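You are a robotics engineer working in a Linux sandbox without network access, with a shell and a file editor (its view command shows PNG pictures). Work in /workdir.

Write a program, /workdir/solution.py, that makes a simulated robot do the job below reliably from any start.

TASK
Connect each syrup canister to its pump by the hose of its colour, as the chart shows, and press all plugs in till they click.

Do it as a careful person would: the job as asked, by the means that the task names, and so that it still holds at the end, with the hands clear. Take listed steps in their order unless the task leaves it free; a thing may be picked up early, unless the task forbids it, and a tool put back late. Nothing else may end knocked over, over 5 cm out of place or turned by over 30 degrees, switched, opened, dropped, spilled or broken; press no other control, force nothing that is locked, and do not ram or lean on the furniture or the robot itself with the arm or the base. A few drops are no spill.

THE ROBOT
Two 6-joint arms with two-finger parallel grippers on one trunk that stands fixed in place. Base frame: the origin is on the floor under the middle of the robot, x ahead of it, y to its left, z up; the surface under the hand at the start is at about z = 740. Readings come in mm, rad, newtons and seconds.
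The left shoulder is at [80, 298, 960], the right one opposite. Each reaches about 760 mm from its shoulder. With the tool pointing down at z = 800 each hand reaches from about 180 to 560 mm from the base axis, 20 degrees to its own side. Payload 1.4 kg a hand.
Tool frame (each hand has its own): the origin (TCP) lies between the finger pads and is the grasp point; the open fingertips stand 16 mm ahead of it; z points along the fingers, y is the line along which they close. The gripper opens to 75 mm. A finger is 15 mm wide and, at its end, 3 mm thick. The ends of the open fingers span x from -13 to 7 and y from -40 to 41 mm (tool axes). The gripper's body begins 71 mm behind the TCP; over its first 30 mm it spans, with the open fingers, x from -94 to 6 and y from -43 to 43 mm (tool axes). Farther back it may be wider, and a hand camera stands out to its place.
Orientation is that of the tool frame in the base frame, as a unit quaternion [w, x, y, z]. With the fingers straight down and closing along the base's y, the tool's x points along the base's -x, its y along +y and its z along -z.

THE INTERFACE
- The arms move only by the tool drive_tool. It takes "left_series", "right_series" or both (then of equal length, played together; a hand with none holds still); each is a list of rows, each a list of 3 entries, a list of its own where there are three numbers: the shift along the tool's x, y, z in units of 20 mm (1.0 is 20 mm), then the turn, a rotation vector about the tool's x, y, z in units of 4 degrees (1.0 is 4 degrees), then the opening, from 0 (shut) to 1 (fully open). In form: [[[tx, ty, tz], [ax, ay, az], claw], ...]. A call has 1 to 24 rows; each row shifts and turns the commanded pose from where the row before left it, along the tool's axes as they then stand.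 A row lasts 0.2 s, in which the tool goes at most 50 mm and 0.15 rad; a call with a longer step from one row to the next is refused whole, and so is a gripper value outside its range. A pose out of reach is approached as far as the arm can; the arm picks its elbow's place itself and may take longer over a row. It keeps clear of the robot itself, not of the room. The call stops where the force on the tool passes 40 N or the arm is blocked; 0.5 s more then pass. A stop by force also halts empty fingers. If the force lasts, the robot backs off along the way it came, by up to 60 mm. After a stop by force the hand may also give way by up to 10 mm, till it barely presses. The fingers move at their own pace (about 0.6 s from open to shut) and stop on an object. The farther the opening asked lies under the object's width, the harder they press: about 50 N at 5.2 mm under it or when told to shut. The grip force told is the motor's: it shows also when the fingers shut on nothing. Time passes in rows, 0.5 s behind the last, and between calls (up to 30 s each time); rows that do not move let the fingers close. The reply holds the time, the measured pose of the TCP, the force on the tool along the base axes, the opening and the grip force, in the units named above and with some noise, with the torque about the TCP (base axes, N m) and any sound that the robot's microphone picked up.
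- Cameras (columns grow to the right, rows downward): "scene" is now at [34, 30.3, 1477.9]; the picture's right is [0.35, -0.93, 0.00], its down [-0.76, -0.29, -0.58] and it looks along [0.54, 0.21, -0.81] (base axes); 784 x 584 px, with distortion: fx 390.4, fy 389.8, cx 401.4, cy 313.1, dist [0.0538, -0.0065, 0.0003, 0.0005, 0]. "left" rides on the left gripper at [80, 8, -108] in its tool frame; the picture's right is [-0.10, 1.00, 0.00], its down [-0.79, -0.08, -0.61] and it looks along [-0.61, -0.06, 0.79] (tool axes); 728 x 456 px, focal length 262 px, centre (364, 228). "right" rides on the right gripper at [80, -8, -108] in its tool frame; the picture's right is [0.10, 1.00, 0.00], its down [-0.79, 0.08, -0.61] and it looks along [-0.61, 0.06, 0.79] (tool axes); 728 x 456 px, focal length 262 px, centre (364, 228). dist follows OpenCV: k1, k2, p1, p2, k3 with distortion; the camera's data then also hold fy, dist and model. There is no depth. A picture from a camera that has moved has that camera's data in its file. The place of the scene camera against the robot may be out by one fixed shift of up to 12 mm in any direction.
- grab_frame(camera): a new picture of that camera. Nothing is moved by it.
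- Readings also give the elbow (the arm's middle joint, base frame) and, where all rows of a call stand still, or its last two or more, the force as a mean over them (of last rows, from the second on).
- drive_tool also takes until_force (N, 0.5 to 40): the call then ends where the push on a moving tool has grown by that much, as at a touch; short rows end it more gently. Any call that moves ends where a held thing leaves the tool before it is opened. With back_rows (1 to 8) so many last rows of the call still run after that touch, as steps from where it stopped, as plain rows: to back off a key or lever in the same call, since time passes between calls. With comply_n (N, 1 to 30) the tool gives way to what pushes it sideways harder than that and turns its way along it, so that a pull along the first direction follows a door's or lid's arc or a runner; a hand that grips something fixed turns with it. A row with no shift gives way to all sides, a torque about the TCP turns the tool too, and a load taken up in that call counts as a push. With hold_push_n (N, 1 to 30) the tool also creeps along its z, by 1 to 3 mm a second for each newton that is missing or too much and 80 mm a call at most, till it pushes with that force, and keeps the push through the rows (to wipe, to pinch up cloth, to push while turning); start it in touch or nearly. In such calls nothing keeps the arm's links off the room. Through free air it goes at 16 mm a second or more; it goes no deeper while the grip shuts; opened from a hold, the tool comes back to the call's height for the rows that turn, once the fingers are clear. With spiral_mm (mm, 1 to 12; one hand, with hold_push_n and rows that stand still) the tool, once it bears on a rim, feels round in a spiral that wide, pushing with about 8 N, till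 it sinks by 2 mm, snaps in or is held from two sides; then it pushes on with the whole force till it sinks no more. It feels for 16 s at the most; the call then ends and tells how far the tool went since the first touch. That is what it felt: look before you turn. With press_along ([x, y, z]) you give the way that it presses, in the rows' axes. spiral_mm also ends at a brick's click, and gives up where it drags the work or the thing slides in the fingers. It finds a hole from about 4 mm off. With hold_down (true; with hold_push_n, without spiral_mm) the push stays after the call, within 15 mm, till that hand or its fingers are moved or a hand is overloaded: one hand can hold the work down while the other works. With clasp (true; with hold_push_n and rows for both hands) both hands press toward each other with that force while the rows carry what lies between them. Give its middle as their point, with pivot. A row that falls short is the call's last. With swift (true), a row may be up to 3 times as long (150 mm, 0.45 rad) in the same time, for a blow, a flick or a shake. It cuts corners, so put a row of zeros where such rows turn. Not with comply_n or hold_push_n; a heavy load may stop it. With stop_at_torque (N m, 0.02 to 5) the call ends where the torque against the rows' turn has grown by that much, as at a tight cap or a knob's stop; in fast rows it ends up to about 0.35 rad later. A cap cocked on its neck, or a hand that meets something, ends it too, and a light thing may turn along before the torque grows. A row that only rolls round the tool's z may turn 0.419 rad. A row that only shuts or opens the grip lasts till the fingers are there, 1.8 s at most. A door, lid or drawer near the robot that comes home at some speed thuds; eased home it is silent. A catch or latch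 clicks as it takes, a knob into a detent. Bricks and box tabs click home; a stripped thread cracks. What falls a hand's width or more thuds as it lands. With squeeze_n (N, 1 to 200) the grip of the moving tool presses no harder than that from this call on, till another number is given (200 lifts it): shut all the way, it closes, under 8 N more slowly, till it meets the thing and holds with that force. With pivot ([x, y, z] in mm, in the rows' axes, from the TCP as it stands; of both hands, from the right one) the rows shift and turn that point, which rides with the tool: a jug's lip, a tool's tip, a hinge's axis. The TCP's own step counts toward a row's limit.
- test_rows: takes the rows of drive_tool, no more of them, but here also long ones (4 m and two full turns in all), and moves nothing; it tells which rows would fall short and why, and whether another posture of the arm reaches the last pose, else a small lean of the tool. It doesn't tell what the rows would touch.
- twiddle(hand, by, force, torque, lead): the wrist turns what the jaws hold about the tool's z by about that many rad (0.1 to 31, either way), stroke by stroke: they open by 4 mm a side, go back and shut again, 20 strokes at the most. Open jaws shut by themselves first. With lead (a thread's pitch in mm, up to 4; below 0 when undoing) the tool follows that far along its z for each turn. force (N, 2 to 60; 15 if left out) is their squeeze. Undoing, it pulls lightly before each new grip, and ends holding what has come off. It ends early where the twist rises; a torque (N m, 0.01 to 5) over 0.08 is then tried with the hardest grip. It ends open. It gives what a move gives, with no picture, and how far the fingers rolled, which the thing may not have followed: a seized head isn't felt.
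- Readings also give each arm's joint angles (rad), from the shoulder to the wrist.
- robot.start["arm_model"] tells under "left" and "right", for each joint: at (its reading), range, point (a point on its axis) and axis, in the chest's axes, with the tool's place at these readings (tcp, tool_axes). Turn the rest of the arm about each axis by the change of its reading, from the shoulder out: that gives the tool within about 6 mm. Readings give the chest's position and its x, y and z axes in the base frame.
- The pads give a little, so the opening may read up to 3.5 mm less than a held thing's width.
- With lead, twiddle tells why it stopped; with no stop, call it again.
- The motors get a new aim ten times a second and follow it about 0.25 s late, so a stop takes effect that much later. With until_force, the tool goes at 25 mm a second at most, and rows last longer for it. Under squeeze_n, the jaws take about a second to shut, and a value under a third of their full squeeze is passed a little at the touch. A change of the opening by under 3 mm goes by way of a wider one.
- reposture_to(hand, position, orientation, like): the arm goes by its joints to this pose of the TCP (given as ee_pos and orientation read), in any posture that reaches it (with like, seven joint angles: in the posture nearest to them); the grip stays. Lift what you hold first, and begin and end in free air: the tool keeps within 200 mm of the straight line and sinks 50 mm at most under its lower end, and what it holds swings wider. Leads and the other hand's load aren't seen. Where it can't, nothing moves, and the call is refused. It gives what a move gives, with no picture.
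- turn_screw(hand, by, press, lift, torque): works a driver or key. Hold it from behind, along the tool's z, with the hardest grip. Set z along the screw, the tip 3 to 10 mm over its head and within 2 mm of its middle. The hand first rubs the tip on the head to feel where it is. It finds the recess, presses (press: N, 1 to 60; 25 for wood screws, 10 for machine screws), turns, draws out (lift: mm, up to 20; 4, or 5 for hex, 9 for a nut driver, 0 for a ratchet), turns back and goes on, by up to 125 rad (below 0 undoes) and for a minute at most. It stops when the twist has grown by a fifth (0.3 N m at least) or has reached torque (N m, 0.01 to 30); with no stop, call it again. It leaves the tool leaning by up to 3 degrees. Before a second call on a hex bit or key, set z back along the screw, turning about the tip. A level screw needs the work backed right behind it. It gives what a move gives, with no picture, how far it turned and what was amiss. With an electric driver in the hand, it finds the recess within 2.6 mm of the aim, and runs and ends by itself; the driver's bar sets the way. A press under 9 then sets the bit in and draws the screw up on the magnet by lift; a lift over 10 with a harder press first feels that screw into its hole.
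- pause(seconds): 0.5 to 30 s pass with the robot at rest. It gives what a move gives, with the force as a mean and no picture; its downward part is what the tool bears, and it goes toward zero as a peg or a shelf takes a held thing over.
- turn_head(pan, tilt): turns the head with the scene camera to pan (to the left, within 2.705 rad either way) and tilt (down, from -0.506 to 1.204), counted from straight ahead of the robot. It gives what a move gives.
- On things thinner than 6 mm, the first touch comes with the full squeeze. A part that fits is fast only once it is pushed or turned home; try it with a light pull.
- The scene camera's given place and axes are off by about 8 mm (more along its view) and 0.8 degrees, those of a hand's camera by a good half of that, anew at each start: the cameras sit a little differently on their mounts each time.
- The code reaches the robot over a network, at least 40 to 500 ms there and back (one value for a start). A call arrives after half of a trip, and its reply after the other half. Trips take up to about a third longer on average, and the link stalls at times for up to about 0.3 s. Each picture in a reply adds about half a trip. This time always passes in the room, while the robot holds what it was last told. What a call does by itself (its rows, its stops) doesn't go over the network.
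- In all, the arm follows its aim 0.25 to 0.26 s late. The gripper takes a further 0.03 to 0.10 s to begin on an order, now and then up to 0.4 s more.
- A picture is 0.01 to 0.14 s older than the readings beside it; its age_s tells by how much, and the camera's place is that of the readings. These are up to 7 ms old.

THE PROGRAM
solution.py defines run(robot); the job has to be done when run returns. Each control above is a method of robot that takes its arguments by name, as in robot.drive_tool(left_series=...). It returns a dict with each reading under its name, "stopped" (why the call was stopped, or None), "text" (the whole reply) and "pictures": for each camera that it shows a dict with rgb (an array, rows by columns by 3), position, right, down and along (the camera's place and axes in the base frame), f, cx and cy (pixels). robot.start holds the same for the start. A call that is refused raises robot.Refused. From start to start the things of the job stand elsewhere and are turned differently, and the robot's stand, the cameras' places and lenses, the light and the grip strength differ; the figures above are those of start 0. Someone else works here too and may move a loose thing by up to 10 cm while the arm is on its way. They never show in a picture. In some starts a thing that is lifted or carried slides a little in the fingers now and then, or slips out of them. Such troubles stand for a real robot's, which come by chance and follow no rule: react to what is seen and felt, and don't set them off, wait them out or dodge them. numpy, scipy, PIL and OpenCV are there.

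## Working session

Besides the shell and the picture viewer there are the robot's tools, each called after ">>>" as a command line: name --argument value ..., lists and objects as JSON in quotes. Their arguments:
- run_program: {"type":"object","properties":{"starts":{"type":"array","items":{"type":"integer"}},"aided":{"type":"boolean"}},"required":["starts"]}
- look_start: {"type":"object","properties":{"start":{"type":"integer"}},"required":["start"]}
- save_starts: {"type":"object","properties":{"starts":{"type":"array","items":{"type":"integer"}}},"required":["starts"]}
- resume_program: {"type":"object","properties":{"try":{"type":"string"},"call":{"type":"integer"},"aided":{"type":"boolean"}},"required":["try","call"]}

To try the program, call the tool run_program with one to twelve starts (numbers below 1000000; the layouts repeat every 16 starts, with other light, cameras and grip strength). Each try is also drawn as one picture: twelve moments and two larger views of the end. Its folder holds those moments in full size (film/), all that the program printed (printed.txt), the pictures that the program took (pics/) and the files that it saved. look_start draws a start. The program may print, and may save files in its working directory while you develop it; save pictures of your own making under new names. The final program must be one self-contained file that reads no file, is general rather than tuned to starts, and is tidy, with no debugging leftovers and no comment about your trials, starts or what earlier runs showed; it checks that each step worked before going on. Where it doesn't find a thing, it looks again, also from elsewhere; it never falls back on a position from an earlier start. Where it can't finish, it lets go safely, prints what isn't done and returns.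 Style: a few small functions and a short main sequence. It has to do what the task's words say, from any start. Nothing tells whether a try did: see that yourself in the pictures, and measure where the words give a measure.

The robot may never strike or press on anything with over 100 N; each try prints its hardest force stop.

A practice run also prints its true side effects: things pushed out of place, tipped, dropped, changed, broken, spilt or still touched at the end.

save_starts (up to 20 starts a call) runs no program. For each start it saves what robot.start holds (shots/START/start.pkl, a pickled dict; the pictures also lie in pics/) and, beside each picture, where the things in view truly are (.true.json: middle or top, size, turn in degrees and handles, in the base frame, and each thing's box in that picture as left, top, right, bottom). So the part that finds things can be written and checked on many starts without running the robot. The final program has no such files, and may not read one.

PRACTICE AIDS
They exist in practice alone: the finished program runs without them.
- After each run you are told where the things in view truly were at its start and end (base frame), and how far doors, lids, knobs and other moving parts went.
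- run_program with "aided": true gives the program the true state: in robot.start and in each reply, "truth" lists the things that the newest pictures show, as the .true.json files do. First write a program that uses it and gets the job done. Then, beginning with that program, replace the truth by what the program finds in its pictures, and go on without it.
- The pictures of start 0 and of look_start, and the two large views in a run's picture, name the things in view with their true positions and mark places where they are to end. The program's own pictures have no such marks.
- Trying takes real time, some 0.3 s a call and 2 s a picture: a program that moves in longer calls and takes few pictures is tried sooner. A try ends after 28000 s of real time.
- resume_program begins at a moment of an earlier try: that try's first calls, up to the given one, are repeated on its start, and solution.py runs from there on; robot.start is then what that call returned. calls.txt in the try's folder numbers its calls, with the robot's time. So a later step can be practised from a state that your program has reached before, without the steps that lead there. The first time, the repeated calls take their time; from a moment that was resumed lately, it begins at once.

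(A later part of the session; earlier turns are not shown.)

```bash
cd /workdir; awk '$1>=420 && $1<=940 || /^ *!!|^[a-z]/' runs/037_start5027/log.txt | grep -v " probe \| press \| revised" | cut -c1-210 | sed -n 1,130p | grep -v "heard: snap" | head -120
```

```text
the chart's coloured bars are not all seen
  432 c206 p206 hover [2 0] [ 0.33 -0.56  0.37] 1.0
  446 c214 p206 SEATED orange 0
  453 c218 p218 survey {1: 'red', 9: 'red', 3: 'purple', 11: 'purple', 0: 'orange'} set()
  453 c218 p218 candidate orange Plug([572.7 616.  745.9] yaw 50 dip -1 q 0.68) Plan(STAGE left a-60 cost 11.1 g 1.9 open 22 roll -13 s 1.9 goal [290. 631.] dir 116) 8.0 0
  453 c218 p218 candidate orange Plug([541.1 587.3 746.2] yaw 10 dip -3 q 0.56) Plan(STAGE left a-60 cost 9.0 g 0.0 open 22 roll 0 s 3.1 goal [276. 206.] dir -119) 8.0 0
  453 c218 p218 CHOSEN orange 7 Plan(STAGE left a-60 cost 11.1 g 1.9 open 22 roll -13 s 1.9 goal [290. 631.] dir 116)
  460 c220 p220 side view Plug([573.7 615.9 750.1] yaw 106 dip 25 q 0.91) Plug([567.1 614.7 753.6] yaw 66 dip 37 q 0.77)
  466 c222 p222 top view Plug([569.2 614.6 753.4] yaw 63 dip 36 q 0.86)
  466 c222 p222 landing -1 [ -2. 178. 104.] 6.3
  474 c229 p222 down [-0.14 -0.6   0.07]
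  476 c230 p222 shut 0.3 [ 0.51 -0.51  1.14]
the left hand has missed the plug
  487 c236 p236 survey {1: 'red', 9: 'red', 3: 'purple', 11: 'purple', 0: 'orange'} set()
  487 c236 p236 candidate orange Plug([577.6 608.  745.8] yaw 42 dip -1 q 0.65) Plan(STAGE left a-60 cost 12.8 g 3.5 open 22 roll -25 s 3.4 goal [276. 206.] dir -119) 8.0 0
  487 c236 p236 candidate orange Plug([542.7 584.  746.1] yaw 7 dip -2 q 0.50) Plan(STAGE left a-60 cost 9.0 g 0.0 open 22 roll 0 s 3.1 goal [276. 206.] dir -119) 8.0 0
  487 c236 p236 candidate orange Plug([514.3 581.3 745.8] yaw -174 dip 2 q 0.50) Plan(STAGE left a120 cost 9.8 g 0.0 open 22 roll 0 s 3.0 goal [276. 206.] dir -119) 8.0 0
  496 c240 p238 candidate orange Plug([585.  611.5 745.6] yaw 155 dip 1 q 0.83) Plan(STAGE left a-120 cost 12.3 g 2.5 open 26 roll -13 s 2.5 goal [290. 631.] dir 116) 1.6 0
  496 c240 p238 candidate orange Plug([561.3 579.2 745.7] yaw 31 dip -1 q 0.62) Plan(STAGE left a-60 cost 10.0 g 0.9 open 22 roll -13 s 3.1 goal [276. 206.] dir -119) 8.0 0
  523 c248 p246 candidate orange Plug([580.3 609.3 745.5] yaw 89 dip 0 q 0.81) Plan(STAGE left a-75 cost 13.3 g 4.5 open 22 roll -25 s 1.9 goal [291. 631.] dir 116) 8.0 0
  523 c248 p246 candidate orange Plug([394.9 414.8 805.6] yaw 95 dip 2 q 0.80) Plan(direct left a55 cost 4.6 g 4.3 open 26 roll 0 s 0.2 goal [485. 360.] dir -29) 0.3 0
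  523 c248 p246 CHOSEN orange 7 Plan(direct left a55 cost 4.6 g 4.3 open 26 roll 0 s 0.2 goal [485. 360.] dir -29)
  534 c252 p252 side view Plug([494.2 474.2 745.9] yaw 44 dip -2 q 0.56) Plug([398.4 418.8 817.3] yaw 40 dip -67 q 0.55)
the left hand cannot take the orange plug as it lies
  545 c256 p256 survey {1: 'red', 9: 'red', 3: 'purple', 11: 'purple', 0: 'orange'} set()
  545 c256 p256 candidate orange Plug([577.9 608.2 745.8] yaw 42 dip -1 q 0.66) Plan(STAGE left a-60 cost 12.8 g 3.5 open 22 roll -25 s 3.4 goal [276. 206.] dir -119) 8.0 0
  545 c256 p256 candidate orange Plug([540.6 583.7 746. ] yaw 7 dip -2 q 0.52) Plan(STAGE left a-60 cost 9.0 g 0.0 open 22 roll 0 s 3.1 goal [276. 206.] dir -119) 8.0 0
  545 c256 p256 candidate orange Plug([513.2 581.2 745.7] yaw -175 dip 2 q 0.50) Plan(STAGE left a120 cost 9.8 g 0.0 open 22 roll 0 s 3.0 goal [276. 206.] dir -119) 8.0 0
  554 c260 p258 candidate orange Plug([586.5 612.1 745.5] yaw 154 dip 0 q 0.87) Plan(STAGE left a-120 cost 16.9 g 7.1 open 22 roll -25 s 2.5 goal [291. 631.] dir 116) 1.1 0
  584 c269 p267 candidate orange Plug([580.7 608.4 745.6] yaw 87 dip -0 q 0.81) Plan(STAGE left a-75 cost 13.3 g 4.5 open 22 roll -25 s 1.9 goal [291. 631.] dir 116) 8.0 0
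  602 c274 p272 CHOSEN orange 7 Plan(STAGE left a-120 cost 16.9 g 7.1 open 22 roll -25 s 2.5 goal [291. 631.] dir 116)
  607 c277 p277 side view Plug([585.9 613.9 745.9] yaw 132 dip 2 q 0.68) Plug([577.1 607.5 752.6] yaw 64 dip 33 q 0.82)
  617 c280 p280 top view Plug([576.9 609.7 750.7] yaw 47 dip 27 q 0.66)
  621 c282 p282 top view Plug([581.9 613.1 744.6] yaw 40 dip 19 q 0.40)
no orange plug lies where one was expected
  632 c286 p286 survey {1: 'red', 9: 'red', 3: 'purple', 11: 'purple', 0: 'orange'} set()
  632 c286 p286 UNPLUG orange 0 50 Plan(direct left a55 cost 2.6 g 0.4 open 26 roll 0 s 0.1 goal [394. 415.] dir 21) -49.0
  646 c292 p286 gripped 12.1
  648 c293 p286 pull 0 3.4452982319988905 12.0 [6.1, 0.9, -12.8]
          !! drive_tool None ['heard: pop']
  649 c294 p286 pull 6 45.67761500209053 12.0 [-0.3, 0.4, 0.6]
  650 c295 p286 landing 0 [-122.   -5.  272.] 9.6
  658 c298 p298 hover [2] [ 0.12 -0.17  0.38] -0.75
  672 c306 p298 SEATED orange 0
  680 c310 p310 survey {1: 'red', 9: 'red', 3: 'purple', 11: 'purple', 0: 'orange'} set()
  680 c310 p310 candidate orange Plug([271.5 559.7 753.5] yaw -167 dip 36 q 0.87) Plan(direct left a55 cost 0.2 g 0.0 open 40 roll 0 s 0.2 goal [485. 360.] dir -29) 8.0 0
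  680 c310 p310 candidate orange Plug([355.  610.8 745.7] yaw 106 dip -1 q 0.50) Plan(direct left a55 cost 1.0 g 0.8 open 22 roll 0 s 0.2 goal [485. 360.] dir -29) 8.0 0
  680 c310 p310 CHOSEN orange 7 Plan(direct left a55 cost 0.2 g 0.0 open 40 roll 0 s 0.2 goal [485. 360.] dir -29)
  686 c312 p312 side view Plug([272.5 556.6 745.9] yaw 180 dip 2 q 0.86) Plug([271.5 561.  750.4] yaw -161 dip 25 q 0.87)
  689 c314 p314 top view Plug([274.9 558.9 746. ] yaw 169 dip 2 q 0.79)
  694 c317 p317 top view Plug([255.3 644.  754.8] yaw 138 dip -62 q 0.26)
no orange plug lies where one was expected
  701 c320 p320 survey {1: 'red', 9: 'red', 3: 'purple', 11: 'purple', 0: 'orange'} set()
  701 c320 p320 candidate orange Plug([274.7 658.5 745.6] yaw 161 dip -0 q 0.87) Plan(direct left a55 cost 0.8 g 0.6 open 22 roll 0 s 0.2 goal [485. 360.] dir -29) 0.0 0
  701 c320 p320 candidate orange Plug([318.1 593.2 745.8] yaw 98 dip -1 q 0.53) Plan(direct left a60 cost 1.3 g 0.6 open 26 roll 0 s 0.2 goal [485. 360.] dir -39) 8.0 0
  701 c320 p320 CHOSEN orange 7 Plan(direct left a55 cost 0.8 g 0.6 open 22 roll 0 s 0.2 goal [485. 360.] dir -29)
  705 c322 p322 side view Plug([276.2 654.1 745.7] yaw 150 dip 1 q 0.91) Plug([275.8 653.5 747.6] yaw 143 dip 16 q 0.87)
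  711 c324 p324 top view Plug([274.7 652.1 751.1] yaw 135 dip 28 q 0.88)
  711 c324 p324 landing -1 [-147.  172.  104.] 7.2
  719 c331 p324 down [0.32 1.14 0.05]
  720 c332 p324 shut 11.9 [-0.51  1.13 -0.22]
  722 c333 p324 landing -1 [-151.  172.  104.] 7.4
  727 c335 p335 hover [10  8  6] [-0.4  -0.08  0.15] 9.75
the plug does not click
  742 c346 p335 pull 0 21.91897590409428 11.8 [-2.4, -2.3, -1.6]
  743 c347 p335 landing 0 [188. 162. 198.] 19.9
  748 c348 p335 SHORT [0.35 0.06 2.41 0.56 1.85 1.43] [0.37 0.07 2.42 0.58 1.73 1.43] [0.4, 5.5, 1.9] [0.353, 0.059, 0.0, 2.414, 0.555, 1.845, 1.431]
the left arm fell 26 mm short
  757 c353 p353 survey {1: 'red', 9: 'red', 3: 'purple', 11: 'purple', 0: 'orange'} set()
  757 c353 p353 candidate orange Plug([344.  325.7 782.5] yaw 102 dip -1 q 0.64) None 0.0 0
  809 c371 p369 UNPLUG orange 0 -109 Plan(direct left a55 cost 1.7 g 0.0 open 26 roll 0 s 0.0 goal [394. 415.] dir -9) 1.0
  822 c377 p369 gripped 12.3
          !! drive_tool None ['heard: pop']
  823 c378 p369 pull 0 23.4298971924095 12.2 [1.7, -0.2, -1.1]
  834 c381 p369 landing 0 [-122.    1.  272.] 3.8
  837 c383 p383 hover [14  4] [ 0.68 -0.3   0.87] -1.75
  862 c401 p383 regrip [ 2.25 -0.19  6.17] 12.5
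the plug does not click
  871 c408 p383 pull 0 23.082765946641985 12.0 [0.1, -0.3, -1.9]
  872 c409 p383 landing 0 [122. -49. 290.] 7.5
the orange plug is laid down again
  890 c416 p416 survey {1: 'red', 9: 'red', 3: 'purple', 11: 'purple'} set()
  890 c416 p416 candidate green Plug([491.1  23.8 745.8] yaw -17 dip -1 q 0.87) Plan(STAGE left a-75 cost 5.6 g 0.0 open 22 roll -0 s 0.0 goal [263. -26.] dir -157) 0.0 2.4
  890 c416 p416 candidate green Plug([227.8 119.3 745.7] yaw 158 dip 1 q 0.87) Plan(direct right a55 cost 1.1 g 1.0 open 26 roll 0 s 0.0 goal [396. 191.] dir 11) 0.0 3.1
  890 c416 p416 candidate yellow Plug([558.4 582.4 745.9] yaw 1 dip -1 q 0.88) Plan(direct left a55 cost 5.0 g 4.7 open 34 roll 0 s 0.2 goal [395. 303.] dir 11) 0.0 0.4
  890 c416 p416 candidate yellow Plug([270.6 593.  745.6] yaw 170 dip 0 q 0.86) Plan(direct left a55 cost 0.6 g 0.5 open 22 roll 0 s 0.1 goal [395. 303.] dir 21) 0.0 0.3
  890 c416 p416 CHOSEN yellow 2 Plan(direct left a55 cost 0.6 g 0.5 open 22 roll 0 s 0.1 goal [395. 303.] dir 21)
  899 c418 p418 side view Plug([270.4 591.4 745.8] yaw 170 dip 1 q 0.88) Plug([270.2 591.5 745.8] yaw 170 dip 2 q 0.85)
  903 c420 p420 top view Plug([269.9 591.5 745.7] yaw 173 dip 0 q 0.86)
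  903 c420 p420 landing 1 [-146.   60.  225.] 13.7
  910 c424 p420 down [ 0.54 -0.54 -0.12]
  911 c425 p420 shut 11.9 [ 0.53 -0.13  0.1 ]
  913 c426 p420 landing 1 [-146.   60.  225.] 13.8
  923 c429 p429 hover [4 2 0] [ 0.19 -0.35 -0.27] -0.25
  931 c434 p429 SEATED yellow 2
  939 c438 p438 survey {1: 'red', 9: 'red', 3: 'purple', 11: 'purple', 2: 'yellow'} set()
  939 c438 p438 candidate yellow Plug([241.8 500.2 745.6] yaw -158 dip 2 q 0.85) Plan(direct left a55 cost 0.3 g 0.3 open 22 roll 0 s 0.0 goal [485. 416.] dir 1) 6.6 0
  939 c438 p438 candidate yellow Plug([356.5 472.  745.5] yaw 123 dip -0 q 0.72) Plan(STAGE left a-105 cost 8.9 g 0.1 open 22 roll 0 s 3.1 goal [315.  77.] dir -109) 8.0 0
  939 c438 p438 candidate yellow Plug([336.7 440.3 792.9] yaw 123 dip -0 q 0.67) Plan(direct left a60 cost 3.4 g 2.9 open 30 roll -50 s 0.0 goal [485. 416.] dir 1) 2.3 0
  939 c438 p438 CHOSEN yellow 6 Plan(direct left a55 cost 0.3 g 0.3 open 22 roll 0 s 0.0 goal [485. 416.] dir 1)
the left hand has missed the plug
          !! drive_tool None ['heard: pop']
the plug does not click
the blue plug is laid down again
no blue plug lies where one was expected
no blue plug lies where one was expected
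          !! drive_tool None ['heard: pop']
neither the orange hose nor a plug of it is seen within reach
neither the orange hose nor a plug of it is seen within reach
neither the orange hose nor a plug of it is seen within reach
neither the orange hose nor a plug of it is seen within reach
neither the orange hose nor a plug of it is seen within reach
neither the orange hose nor a plug of it is seen within reach
neither the orange hose nor a plug of it is seen within reach
neither the orange hose nor a plug of it is seen within reach
neither the orange hose nor a plug of it is seen within reach
```

```bash
cd /workdir; ls; ls runs | tail -20; wc -l dev/s*.py; cat dev/mk.sh
```

```text
__pycache__
dev
pics
runs
shots
solution.py
start0
031_start73
031_start85
031_start89
032_start34
033_start34
034_start100
034_start102
034_start103
034_start96
034_start97
034_start99
037_start104
037_start106
037_start107
037_start108
037_start109
037_start110
037_start111
037_start5027
037_start98
   188 dev/s1_geometry.py
   255 dev/s2_calibration.py
   355 dev/s3_vision.py
   489 dev/s4_planning.py
   139 dev/s5_arm.py
   650 dev/s6_job.py
  2076 total
#!/bin/bash
# mk.sh dev|final [sed-expr]: concatenates the modules, drops local imports; final also drops #dev lines
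python3 - "$@" <<'PY'
import sys,re,glob
mode=sys.argv[1]; out=''
files=sorted(glob.glob('/workdir/dev/s[0-9]_*.py'))+(['/workdir/dev/dev_log.py'] if mode=='dev' else [])
for f in files:
    t=re.sub(r'^from \w+ import \*\n\n?','',open(f).read(),flags=re.M)
    if mode=='final': t=re.sub(r'^.*#dev\n','',t,flags=re.M)
    out+=t.rstrip('\n')+'\n\n\n'
out=out.rstrip('\n')+'\n'
for extra in sys.argv[2:]: out+=extra+'\n'
open('/workdir/solution.py','w').write(out)
PY
```

```bash
cd /workdir; cat dev/s6_job.py
```

```text
from s5_arm import *

# ---------------------------------------------------------------- the steps of the job

MOST_STEPS = 50


def calibration_views(arm):
    """Roomy postures in which the hand's camera sees the doser's marks, with what these would tell."""
    calibration, random, views = arm.calibration, np.random.default_rng(0), []
    lens = Shot(arm.side, arm.robot.start["pictures"][arm.side])
    for _ in range(4000):
        bearing, pitch, roll = random.uniform([-1.3, -1.1, -1.2], [1.3, 0.5, 1.2])
        R = turn(bearing * UP) @ turn([0, pitch, 0]) @ turn(roll * np.cos(pitch) ** 2 * UP) @ np.diag([-1, 1, -1])
        tool = pose(R, calibration.doser[:3, 3] + random.uniform([-170, -300, 50], [100, 300, 230]))
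        q = arm.linkage.solve(tool)
        if arm.linkage.margin(q) < 0.15:
            continue
        T = tool @ calibration.mount[arm.side]
        marks = calibration.facing(T)
        pixels = lens.project(apply(calibration.doser, MARKS[marks]), T)
        across, down = abs(pixels[:, 0] - lens.centre[0]), pixels[:, 1] - lens.centre[1]
        marks = marks[lens.inside(pixels, 20) & ((down < -40) | (across > 210) | ((across < 50) & (down < 70)))]
        if len(marks) >= 6 and arm.room.strain(arm.side, q, 75, 50) == 0:
            J = lens.sensitivity(apply(calibration.doser, MARKS[marks]), T).reshape(-1, 6)
            known = np.linalg.inv(calibration.SHAKE + np.linalg.inv(J.T @ J / calibration.PIXEL ** 2 + 1e-3 * np.eye(6)))
            G = calibration.camera(arm.side, T)[1]
            views.append((q, len(marks) >= 10 and {0, 5} <= set(marks % 6), G, known))
        if len(views) == 120:
            break
    return views


def calibrate(arm):
    """Looks at the doser from the postures that tell most about the arm's errors."""
    calibration, views, shots, learnt = arm.calibration, calibration_views(arm), [], 0

    def worth(view):
        q, whole, G, known = view
        gain = np.linalg.slogdet(np.eye(6) + known @ G @ calibration.covariance @ G.T)[1]
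        return gain - 0.3 * abs(q - arm.q).max() + 100 * (whole and not learnt)

    while learnt < 7 and len(shots) < 14 and views:
        q = views.pop(int(np.argmax([worth(view) for view in views])))[0]
        try:
            arm.travel(q, 75)
        except Trouble as trouble:
            log('calibrate', trouble)  #dev
            continue
        shots.append(arm.look())
        learnt += calibration.learn(shots[-1])
        log('view', arm.side, q, len(shots[-1].marks))  #dev
    if learnt < 4:
        raise Trouble(f"the {arm.side} hand's camera does not find the doser")
    calibration.learn_fingertips(arm.side, shots)


def viewpoints(arm, point, depths, turns=()):
    """Postures in which the hand's camera has a point in the clear part of its picture, each with the camera's pose."""
    mount, upright = arm.calibration.mount[arm.side], frame(-UP, arm.linkage.base - point, 0)
    turns = [*turns] + [upright @ pose(turn([0, pitch, 0]) @ turn(roll * UP), 0)
                        for pitch in (-0.4, 0, 0.4) for roll in (-1, -0.5, 0, 0.5, 1)]
    for T, aside, ahead, depth in itertools.product(turns, (-120, 0, 120), (-25, -60, -90), depths):
        tool = pose(T[:3, :3], point - T[:3, :3] @ apply(mount, [aside, ahead, depth]))
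        q = arm.linkage.solve(tool)
        if arm.linkage.margin(q) > 0.1:
            yield q, tool @ mount


def best_view(arm, options, then=None):
    """The cheapest of these postures, with its strain, that a free way leads to, and from it on to another; or None."""
    room, thickets, rated = arm.room, arm.room.thickets(), []
    for cost, q in sorted(options, key=lambda o: o[0]):
        if len(rated) < 8 or cost < rated[7][0]:
            cost += room.strain(arm.side, q, 40, 35) + room.tangle(arm.side, q, thickets) / 15
            rated = sorted(rated + [(cost, q)], key=lambda o: o[0])
    for cost, q in rated[:8]:
        if cost < np.inf and room.route(arm.side, arm.q, q, 40) and (then is None or room.route(arm.side, q, then, 40)):
            return q
    return None


def look_at(arms, points, depths):
    """A picture in which the points show as large as can be, taken by the nearest hand that can do that."""
    for arm in sorted(arms, key=lambda a: np.linalg.norm(points.mean(0) - a.linkage.base)):
        options = []
        for q, T in viewpoints(arm, points.mean(0), depths):
            across, down, depth = apply(invert(T), points).T
            if (abs(across) < 1.1 * depth).all() and (abs(down / depth + 0.4) < 0.33).all():
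                size = min((T[2, 3] - points[:, 2]) / np.linalg.norm(points - T[:3, 3], axis=1) / depth)
                options.append((5 * arm.room.hides(points.mean(0) + 15 * UP, T[:3, 3]) - 900 * size, q))
        q = best_view(arm, options)
        if q is not None:
            arm.travel(q, 40)
            shot = arm.look()
            arm.calibration.learn(shot)
            arm.park()
            return shot
    raise Trouble("no hand finds a place to look from")


def side_view(arm, plan):
    """A roomy posture from which the hand's camera sees the plug well aside of how it will see it from the hover."""
    centre, pin, hover, options = plan.plug.centre, plan.plug.pin, hover_tool(plan.grasp), []
    for q, T in viewpoints(arm, centre, (175, 230), [hover]):
        sight, angle = T[:3, 3] - centre, parallax(plan.plug, T[:3, 3], (hover @ arm.calibration.mount[arm.side])[:3, 3])
        if angle > 0.4 and abs(unit(sight) @ pin) < 0.75:
            cost = 5 * arm.room.hides(centre, T[:3, 3]) + 3 * arm.room.confuses(centre, T[:3, 3])
            cost += np.linalg.norm(sight) / 80 - 2 * min(angle, 0.65)
            options.append((cost + abs(q - plan.grasp.q).max() / 2, q))
    q = best_view(arm, options, arm.solve(hover))
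    return arm.solve(hover) if q is None else q


def loose_plugs(room, shot, colour, near=None):
    """The plugs in a picture that lie over the table, and no farther from a connected end than a hose is long."""
    sockets = room.sockets_of(colour)
    return [plug for plug in find_plugs(shot, colour, room.calibration.doser, sockets, near)
            if room_on_table(room.outline, plug.centre) > 5
            and all(np.linalg.norm(plug.centre - room.socket(socket)) < HOSE_LENGTH for socket in sockets)]


def plug_near(room, shot, colour, expected):
    """The likeliest plug within 150 mm of a place, or None."""
    options = [(np.linalg.norm(p.centre - expected) - 150 * p.quality, p) for p in loose_plugs(room, shot, colour, expected)
               if np.linalg.norm(p.centre - expected) < 150]
    return cheapest(options, (0, None))[1]


def fit_to_both(room, shots, colour, plugs):
    """The plug that fits two pictures best, given how it looks in each."""
    guesses = [p for p in plugs if p] + ([triangulate(shots, plugs)] if all(plugs) else [])
    fits = [fit_plug(shots, colour, p, room.ground(p.centre)) for p in guesses if -10 < p.centre[2] - room.calibration.table < 200]
    return max(fits, key=lambda p: p.quality, default=Plug(None, None, 0))


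def look_from_aside(arm, colour, plan, earlier):
    """A picture from aside, the plug as that alone shows it, and the plug as it fits an earlier picture too."""
    arm.travel(side_view(arm, plan), plan.grasp.opening + 12)
    aside = arm.room.sort_colours(arm.look())
    first = plug_near(arm.room, aside, colour, plan.plug.centre)
    plug = fit_to_both(arm.room, [earlier, aside], colour, [plan.plug, first])
    log('side view', first, plug, shot=aside, plug=plug)  #dev
    return aside, first, plug if plug.quality > 0.6 else first


def look_twice(arm, planner, plan, earlier):
    """Looks at the plug from aside and from above. Gives the plan for it as it lies, with the hand over it, and both
    pictures; what does not lie as expected is noted."""
    room, colour, expected = arm.room, planner.colour, plan.plug.centre
    (aside, first, plug), above = look_from_aside(arm, colour, plan, earlier), None
    for looks in range(4):
        if plug is None or plug.quality < 0.45:
            room.corrections[colour].append((expected, None))
            raise Trouble(f"no {colour} plug lies where one was expected")
        room.loose_ends[colour] = plug.centre
        plan = planner.revised(plan, plug)
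        log('revised', plan)  #dev
        if plan.cost == np.inf:
            break
        miss, twist = gap(hover_tool(plan.grasp), arm.tool)
        if above and miss < 15 and twist < 0.3:
            return plan, aside, above
        arm.travel(arm.solve(hover_tool(plan.grasp)), plan.grasp.opening + 12)
        if looks == 3 and plug.quality > 0.75:
            return plan, aside, above
        above = room.sort_colours(arm.look())
        plug = fit_plug([aside, above], colour, plug, room.ground(plug.centre))
        if plug.quality < 0.72:
            other = fit_to_both(room, [aside, above], colour, [first, plug_near(room, above, colour, plan.plug.centre)])
            plug = max(plug, other, key=lambda p: p.quality)
        log('top view', plug, shot=above, plug=plug)  #dev
    room.corrections[colour].append((expected, plug))
    raise Trouble(f"the {arm.side} hand cannot take the {colour} plug as it lies")


def examine(arm, planner, plan, scene):
    """The plan for the plug as it truly lies. Pictures that disagree, or that are too much alike, are taken anew."""
    plan, aside, above = look_twice(arm, planner, plan, scene)
    if plan.plug.quality < 0.8 or parallax(plan.plug, aside.T[:3, 3], above.T[:3, 3]) < 0.27:
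        log('AGAIN', plan.plug, parallax(plan.plug, aside.T[:3, 3], above.T[:3, 3]))  #dev
        plan = look_twice(arm, planner, plan, above)[0]
    return plan


def holds_plug(arm):
    return arm.claw == 0 and HELD_OPENING - 2 < arm.opening < HELD_OPENING + 2.5


def check_grip(arm):
    if not holds_plug(arm):
        raise Trouble(f"the {arm.side} hand does not hold a plug: its opening is {arm.opening:.1f} mm")


def close_on(arm, grasp):
    """Comes down from the hover, and shuts the fingers."""
    tool, middle = grasp.place @ invert(grasp.held), grasp.held[:3, 3]
    near, low = (arm.solve(shifted(tool, height * upward(tool))) for height in (9, -1.5))

    def too_high():
        return apply(arm.tool, middle)[2] - grasp.place[2, 3]

    arm.grip(grasp.opening)
    arm.follow([arm.solve(shifted(tool, 30 * upward(tool))), near], 15)
    arm.settle(near, middle)
    arm.drive([arm.aim + low - near], 6)
    for _ in range(3):
        if too_high() > 1.2:
            arm.drive([arm.aim + 0.8 * (low - arm.q)], 6)
    log('down', (arm.tool @ grasp.held)[:3, 3] - grasp.place[:3, 3])  #dev
    if too_high() > 4.5 + (grasp.opening - HELD_OPENING) / 2 * abs(grasp.place[2, 1]):
        arm.give_up("something lies in the way of the fingers")
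    arm.grip(0)
    log('shut', arm.opening, (arm.tool @ grasp.held)[:3, 3] - grasp.place[:3, 3])  #dev


def pick_up(arm, grasp):
    """Takes a plug; gives its frame in the tool's, as the fingers have come to lie."""
    close_on(arm, grasp)
    if not holds_plug(arm):
        arm.give_up(f"the {arm.side} hand has missed the plug")
    held = shifted(grasp.held, (apply(invert(arm.tool), grasp.place[:3, 3]) - grasp.held[:3, 3]) * [1, 0, 1])
    arm.shift(HOVER * upward(grasp.place))
    check_grip(arm)
    return held


def drag(arm, plan):
    """Takes a hose by a stretch of it, and draws it over the table."""
    arm.travel(arm.solve(hover_tool(plan.grasp)), plan.grasp.opening)
    close_on(arm, plan.grasp)
    if arm.opening < HOSE_RADIUS / 2:
        arm.give_up(f"the {arm.side} hand has missed the hose")
    arm.shift(15 * UP, plan.goal.place[:3, 3] - plan.grasp.place[:3, 3], -10 * UP)
    arm.grip(28)


def grip_in_socket(arm, grasp):
    """Grips a plug that stands in a socket, coming from behind."""
    tool = grasp.place @ invert(grasp.held)
    arm.travel(arm.solve(shifted(tool, arm.way_back(tool) + 20 * UP)), 34)
    arm.follow([arm.solve(shifted(tool, arm.way_back(tool) / 4)), grasp.q], 10)
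    arm.settle(grasp.q, grasp.held[:3, 3])
    arm.grip(0)
    log('gripped', arm.opening)  #dev


def draw_up(arm, held):
    """Pulls the held plug up from a socket, no harder than that takes."""
    tool, q = arm.tool, arm.q
    above = arm.linkage.reach(q, arm.linkage.key(q) + [0, 0, 25, 0, 0, 0])
    for force in (0, 6, 10, 14, 18):
        arm.drive([above - arm.error(above) - arm.linkage.give(q, held, force)], 12)
        log('pull', force, (arm.tool @ held)[2, 3] - (tool @ held)[2, 3], arm.opening, arm.reply[arm.side + '_ft_force'])  #dev
        check_grip(arm)
        if (arm.tool @ held)[2, 3] > (tool @ held)[2, 3] + 15:
            return arm.shift(tool[:3, 3] + HOVER * UP - arm.tool[:3, 3])
    arm.give_up("the plug does not come out of its socket")


def carry(arm, planner, plan, bend=0):
    """Takes the held plug to the hover over its goal. If it is lost on the way, its hose may be caught."""
    try:
        if planner.colour in arm.room.snagged and planner.anchor is None:
            arm.follow(planner.unhook(arm.side, arm.q), 15)
        arm.follow(planner.carry(plan, arm.q, bend), 28)
        check_grip(arm)
    except Trouble:
        if not holds_plug(arm):
            arm.room.snagged.add(planner.colour)
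        raise
    arm.room.snagged.discard(planner.colour)


def lay_down(arm, planner, plan):
    arm.room.bent.add(planner.colour)
    carry(arm, planner, plan)
    arm.follow([arm.solve(shifted(plan.goal.place @ invert(plan.goal.held), height * UP)) for height in (25, 1)], 12)
    arm.grip(28)


class Insertion:
    """Feels for a socket with the pin of the held plug, and presses the plug home. Places are counted from the
    socket's rim: ahead of the hand, aside, and down."""

    FUNNEL, USUAL = 2.2, 2.0
    SPOTS = np.mgrid[-9:16:0.5, -5:5.1:0.5].reshape(2, -1).T
    CHANCE = np.prod((1 + ((SPOTS - [USUAL, 0]) / [3, 3]) ** 2) ** [-0.8, -3.5], axis=1)

    def __init__(self, arm, colour, socket, plan):
        shot = arm.look()
        arm.calibration.learn(shot)
        farther = protrusion(shot, colour, shot.correction @ arm.tool @ plan.goal.held)
        self.arm, self.angle, self.give, self.entry = arm, plan.angle, np.zeros(6), None
        self.held = plan.goal.held @ pose(np.eye(3), farther * UP)
        self.place = invert(shot.correction) @ pose(plan.goal.place[:3, :3], arm.room.socket(socket) + GRIP_FRONT * UP)
        log('hover', shot.marks, self.place[:3, 3] - plan.goal.place[:3, 3], farther, shot=shot, held=self.held, tool=arm.tool)  #dev

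    def posture(self, spot, depth):
        """The posture with the pin's tip at a place."""
        return self.arm.solve(self.place @ pose(np.eye(3), [*spot, depth - PIN_LENGTH]) @ invert(self.held))

    def where(self):
        """The place of the pin's tip; the links bend under the push."""
        bend = self.arm.calibration.x[Calibration.SAG[self.arm.side]] * STIFFNESS * self.give
        tool = self.arm.linkage.tool(self.arm.q - bend)
        return apply(invert(self.place) @ tool @ self.held, PIN_LENGTH * UP)
< truncated lines 308-345 >
...   """Probes where the socket most likely is, given where the pin has met the rim so far. A rim that is met too
        early tells that the plug sticks out farther than was seen."""
        chance, drift, self.arm.heard = self.CHANCE, np.zeros(2), ""
        for _ in range(20):
            spot = self.SPOTS[(np.exp(-(distances(self.SPOTS, self.SPOTS) / self.FUNNEL) ** 4) @ chance).argmax()]
            if self.probe(spot - drift):
                return
            *met, depth = self.where()
            drift = np.clip(drift + 0.6 * (met - spot), [-5, -3], [5, 3])
            if depth < -2.2:
                self.held, chance = self.held @ pose(np.eye(3), (0.8 - depth) * UP), self.CHANCE
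            chance = chance * (1 - 0.85 * np.exp(-(np.linalg.norm(self.SPOTS - met, axis=1) / self.FUNNEL) ** 4))
        self.arm.give_up("the pin does not find the socket")

    def straighten(self):
        """A socket that is found far ahead tells that the plug leans back. With the grip eased, the hand goes back
        over the socket, and the plug turns upright between the fingers."""
        x, y, depth = self.where()
        if self.clicked or x < self.USUAL + 3.5:
            return
        spot = aim = np.array([self.USUAL + 0.35 * (x - self.USUAL), y])
        log('STRAIGHTEN', self.where())  #dev
        self.arm.squeeze(5)
        try:
            for _ in range(3):
                self.press(aim, [depth + 2], 4)
                aim = aim + 0.7 * (spot - self.where()[:2])
        finally:
            self.arm.squeeze(200)
        self.entry = self.where()[:2]

    def regrip(self):
        """Lets the plug stand in the socket, and grips it anew, upright and a little higher."""
        spot = np.maximum(self.where()[:2] / 2, [0.5, -np.inf])
        self.held = plug_in_hand(self.angle)
        self.arm.grip(24)
        self.arm.follow([self.posture(spot, -8), self.posture(spot, 6.5)], 8)
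        self.arm.settle(self.posture(spot, 6.5), self.held[:3, 3])
        self.arm.grip(0)
        self.entry = self.where()[:2]
        log('regrip', self.where(), self.arm.opening)  #dev
        check_grip(self.arm)

    def press_home(self):
        """Presses harder and harder till the plug clicks. One that sticks is gripped anew."""
        for strongest in (19, 22, 22):
            spot = self.where()[:2]
            for force in (9, 11, 13, 16, 19, 22):
                if force <= strongest and not (self.clicked or self.tipped):
                    self.press(spot, [PIN_LENGTH + 3], force)
            stands, self.give = self.where()[2] > 6.5 and not self.tipped, np.zeros(6)
            self.arm.drive([self.arm.reading], 25)
            if self.clicked or not stands:
                break
            self.regrip()
        if not self.clicked:
            self.arm.give_up("the plug does not click")


class Job:
    def __init__(self, robot):
        self.robot, self.calibration = robot, Calibration(robot.start)
        self.room = Room(self.calibration)
        self.arms = {side: Arm(robot, side, self.room) for side in SIDES}
        self.wanted, self.colour = {}, None
        self.failures, self.misses, self.redone = Counter(), Counter(), Counter()

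    def clear_hands(self):
        for arm in self.arms.values():
            arm.park()

    def scene(self):
        """A scene picture with both hands out of the way."""
        self.clear_hands()
        shot = Shot("scene", self.robot.grab_frame(camera="scene")["pictures"]["scene"])
        self.calibration.place(shot)
        return shot

    def find_things(self):
        """Finds the doser, the chart and the table, and turns the head if they are not all in view."""
        pan, tilt = self.robot.start["head pan, tilt"]
        for more_pan, more_tilt in ((0, -0.15), (0, -0.3), (0.35, -0.1), (-0.35, -0.1), (0, 0.15), (0, 0)):
            try:
                shot = self.scene()
                self.calibration.begin(find_doser(shot))
                if not self.calibration.learn(shot):
                    raise Trouble("too little of the doser is seen")
                return self.room.map_out(shot)
            except Trouble as trouble:
                print(trouble)
                self.robot.turn_head(pan=pan + more_pan, tilt=min(tilt + more_tilt, 1.2))
        raise Trouble("the doser and its chart are not found")

    def calibrate_arms(self):
        for arm in self.arms.values():
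            calibrate(arm)
            arm.park()

    def read_chart(self):
        """Pairs the chart's numbers with those at the pumps and its names with those on the lids, by their looks."""
        digits, names = np.zeros((6, 6)), np.zeros((6, 6))
        for depths in ((115, 135, 160), (150, 175), (190,)):
            scene = self.scene()
            rows = self.room.map_out(scene)
            digits += compare_digits(scene, rows, self.calibration.doser)
            for lids in ([0, 1, 2], [3, 4, 5]):
                close_up = look_at(self.arms.values(), apply(self.calibration.doser, LID_NAMES[lids]), depths)
                names[:, lids] += compare_names(scene, rows, self.calibration.doser, close_up, lids)
            (pumps, lead), (canisters, other_lead) = pair_up(digits), pair_up(names)
            log('chart', list(rows), pumps, canisters, lead, other_lead, np.diag(names), cal=self.calibration.x.copy(), outline=self.room.outline)  #dev
            if min(lead, other_lead) > 0.08:
                self.wanted = {colour: (int(pump), 6 + int(canister)) for colour, pump, canister in zip(rows, pumps, canisters)}
                return
        raise Trouble("the chart cannot be read")

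    def survey(self):
        """A scene picture, from which the places of the hoses are noted, and the sockets that have come empty."""
        room = self.room
        shot = room.sort_colours(self.scene())
        spots = dark_spots(shot)
        room.hoses = {colour: hose_places(shot, colour, self.calibration.table) for colour in HUES}
        for socket, colour in list(room.seated.items()):
            if shows_empty(shot, room.socket(socket), spots):
                print(f"a {colour} plug has come out of its socket")
                del room.seated[socket]
                room.unsure.clear()
        self.calibration.covered, room.loose_ends = list(room.seated), {}
        log('survey', room.seated, room.unsure, shot=shot)  #dev
        return shot

    def pictures(self, scene):
        """The scene picture, and then those that the hands take at both ends of the doser."""
        yield scene
        for x, y in ((-70, 250), (-70, -250), (90, 240), (90, -240)):
            try:
                yield self.room.sort_colours(look_at(self.arms.values(), apply(self.calibration.doser, [[x, y, -DOSER_HEIGHT]]), [260]))
            except Trouble as trouble:
                print(trouble)
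                self.clear_hands()

    def unfinished(self):
        return [c for c, sockets in self.wanted.items() if any(s not in self.room.seated or s in self.room.unsure for s in sockets)]

    def planner(self, colour):
        return Planner(self.room, colour, [socket for socket in self.wanted[colour] if socket not in self.room.seated])

    def reluctance(self, colour, scene):
        """A hose that is begun comes first, then one that lies on top, and one that goes to a middle canister."""
        if self.room.sockets_of(colour):
            return 4 * self.failures[colour] - 30
        heaviest = max(burden(scene, colour, other, self.calibration.doser) for other in self.unfinished())
        return 4 * self.failures[colour] + 3.5 * heaviest + abs(self.wanted[colour][1] - 8.5)

    def choose(self, shot, queue):
        """The loose plug in a picture that is best taken next, as its cost, its planner, its plan and the picture."""
        best = np.inf, None, NO_PLAN, shot
        for reluctance, colour in queue:
            if reluctance + 1 < best[0] and len(self.room.sockets_of(colour)) < 2:
                planner, corrections = self.planner(colour), self.room.corrections[colour][::-1]
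                for plug in loose_plugs(self.room, shot, colour):
                    plug = next((better for at, better in corrections if np.linalg.norm(at - plug.centre) < 15), plug)
                    if plug:
                        plan, doubt = planner.best(plug), 30 * max(0, 0.8 - plug.quality)
                        cost = reluctance + plan.cost + doubt + self.room.clutter(plug, colour) + planner.outlook(plug)
                        log('candidate', colour, plug, plan, round(self.room.clutter(plug, colour), 1), round(planner.outlook(plug), 1))  #dev
                        best = cheapest([best, (cost, planner, plan, shot)], best)
        return best

    def find_plug(self, scene, queue):
        """The planner, the plan and the picture for the next plug; an awkward one is taken only if no better one shows."""
        best = None
        for shot in self.pictures(scene):
            best = cheapest([best, self.choose(shot, queue)])
            if best and best[2].cost < 12:
                break
        return best and best[1:]

    def bring(self, planner, plan, shot):
        """Takes a loose plug to its socket and presses it in, or moves it to a stage."""
        arm, room, self.colour = self.arms[plan.side], self.room, planner.colour
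        self.robot.colour = planner.colour  #dev
        log('CHOSEN', planner.colour, planner.socket, plan)  #dev
        bend, room.loose_ends = room.bend(plan.plug, self.colour), {self.colour: plan.plug.centre}
        plan = examine(arm, planner, plan, shot)
        room.loose_ends, room.corrections[self.colour] = {}, []
        if planner.carry(plan, arm.q, bend) is None:
            room.shunned[arm.side].append(plan.goal.q)
            raise Trouble(f"the {arm.side} arm would find no free way with the {self.colour} plug")
        self.deliver(arm, planner, plan._replace(goal=plan.goal._replace(held=pick_up(arm, plan.grasp))), bend)

    def deliver(self, arm, planner, plan, bend=0):
        """Takes the held plug to its goal. If it will not go into its socket, it is laid down at a stage or put back."""
        if not plan.seats:
            return lay_down(arm, planner, plan)
        try:
            carry(arm, planner, plan, bend)
            self.insert(arm, planner.socket, plan)
        except Trouble as trouble:
            self.room.bent.add(self.colour)
            if not holds_plug(arm):
                raise
            print(trouble)
            self.take_out(arm, plan, planner.socket)
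            back = plan._replace(cost=100, goal=plan.grasp, seats=False)
            lay_down(arm, planner, planner.staging(arm.side, plan.plug, plan.angle, plan.grasp, best=back))
            raise Trouble(f"the {self.colour} plug is laid down again")

    def insert(self, arm, socket, plan):
        """Finds the socket and presses the plug in; till it has clicked, it counts as unsure."""
        insertion = Insertion(arm, self.colour, socket, plan)
        insertion.find()
        self.room.seated[socket] = self.colour
        self.room.unsure.add(socket)
        insertion.straighten()
        insertion.press_home()
        self.room.unsure.discard(socket)
        self.misses[self.colour] = 0
        log('SEATED', self.colour, socket)  #dev

    def take_out(self, arm, plan, socket):
        draw_up(arm, plan.grasp.held)
        self.forget(socket)

    def forget(self, socket):
        self.room.seated.pop(socket, None)
        self.room.unsure.discard(socket)

    def redo(self, socket):
        """Takes a plug out and seats it again, with its hose laid out anew; every third time it is laid down instead."""
        self.redone[self.colour] += 1
        course = self.room.course(socket)
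        del self.room.seated[socket]
        planner = self.planner(self.colour)
        plan = planner.pulling(socket, course, self.redone[self.colour] % 3 > 0)
        self.room.seated[socket] = self.colour
        log('UNPLUG', self.colour, socket, round(np.degrees(course)), plan, plan.grasp and np.degrees(np.arctan2(*plan.grasp.place[1::-1, 0])).round())  #dev
        if plan.cost == np.inf:
            raise Trouble(f"no hand can take the {self.colour} plug out")
        arm = self.arms[plan.side]
        grip_in_socket(arm, plan.grasp)
        if arm.opening < HOSE_RADIUS:
            self.forget(socket)
        check_grip(arm)
        self.take_out(arm, plan, socket)
        self.deliver(arm, planner, plan)
        self.failures[self.colour] += 1

    def draw_out(self, scene):
        plan = self.planner(self.colour).dragging(scene.T[:3, 3])
        log('DRAG', self.colour, plan, plan.goal and (plan.goal.place - plan.grasp.place)[:3, 3].round())  #dev
        self.misses[self.colour] = 0
        if plan.cost == np.inf:
            raise Trouble(f"neither the {self.colour} hose nor a plug of it is seen within reach")
        drag(self.arms[plan.side], plan)
        self.failures[self.colour] += 1

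    def step(self, scene):
        """Brings on the hose that is next in turn. If its loose plugs cannot be had, it is begun anew or drawn out."""
        queue = sorted((self.reluctance(colour, scene), colour) for colour in self.unfinished())
        self.colour = queue[0][1]
        self.robot.colour = self.colour  #dev
        plugged = self.room.sockets_of(self.colour)
        unsure = [socket for socket in plugged if socket in self.room.unsure]
        if not unsure and self.misses[self.colour] < 3:
            found = self.find_plug(scene, queue[:1] if plugged else queue)
            if found:
                return self.bring(*found)
            if plugged:
                self.room.snagged.add(self.colour)
        self.room.corrections[self.colour] = []
        if plugged:
            self.redo((unsure or plugged)[0])
        else:
            self.draw_out(scene)

    def connect_all(self):
        for _ in range(MOST_STEPS):
            scene = self.survey()
            if not self.unfinished():
                return
            try:
                self.step(scene)
            except Exception as trouble:
                if not isinstance(trouble, Trouble): log('CRASH', __import__('traceback').format_exc())  #dev
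                print(trouble)
                self.failures[self.colour] += 1
                self.misses[self.colour] += 1

    def report(self):
        missing = self.unfinished() if self.wanted else list(HUES)
        print("not connected: " + ", ".join(missing) if missing else "all six hoses are connected, and all plugs have clicked")


def run(robot):
    robot = Spy(robot)  #dev
    job = Job(robot)
    try:
        job.find_things()
        job.calibrate_arms()
        job.read_chart()
        job.connect_all()
    except Exception as trouble:
        if not isinstance(trouble, Trouble): log('CRASH', __import__('traceback').format_exc())  #dev
        print(trouble)
    job.clear_hands()
    job.report()
```

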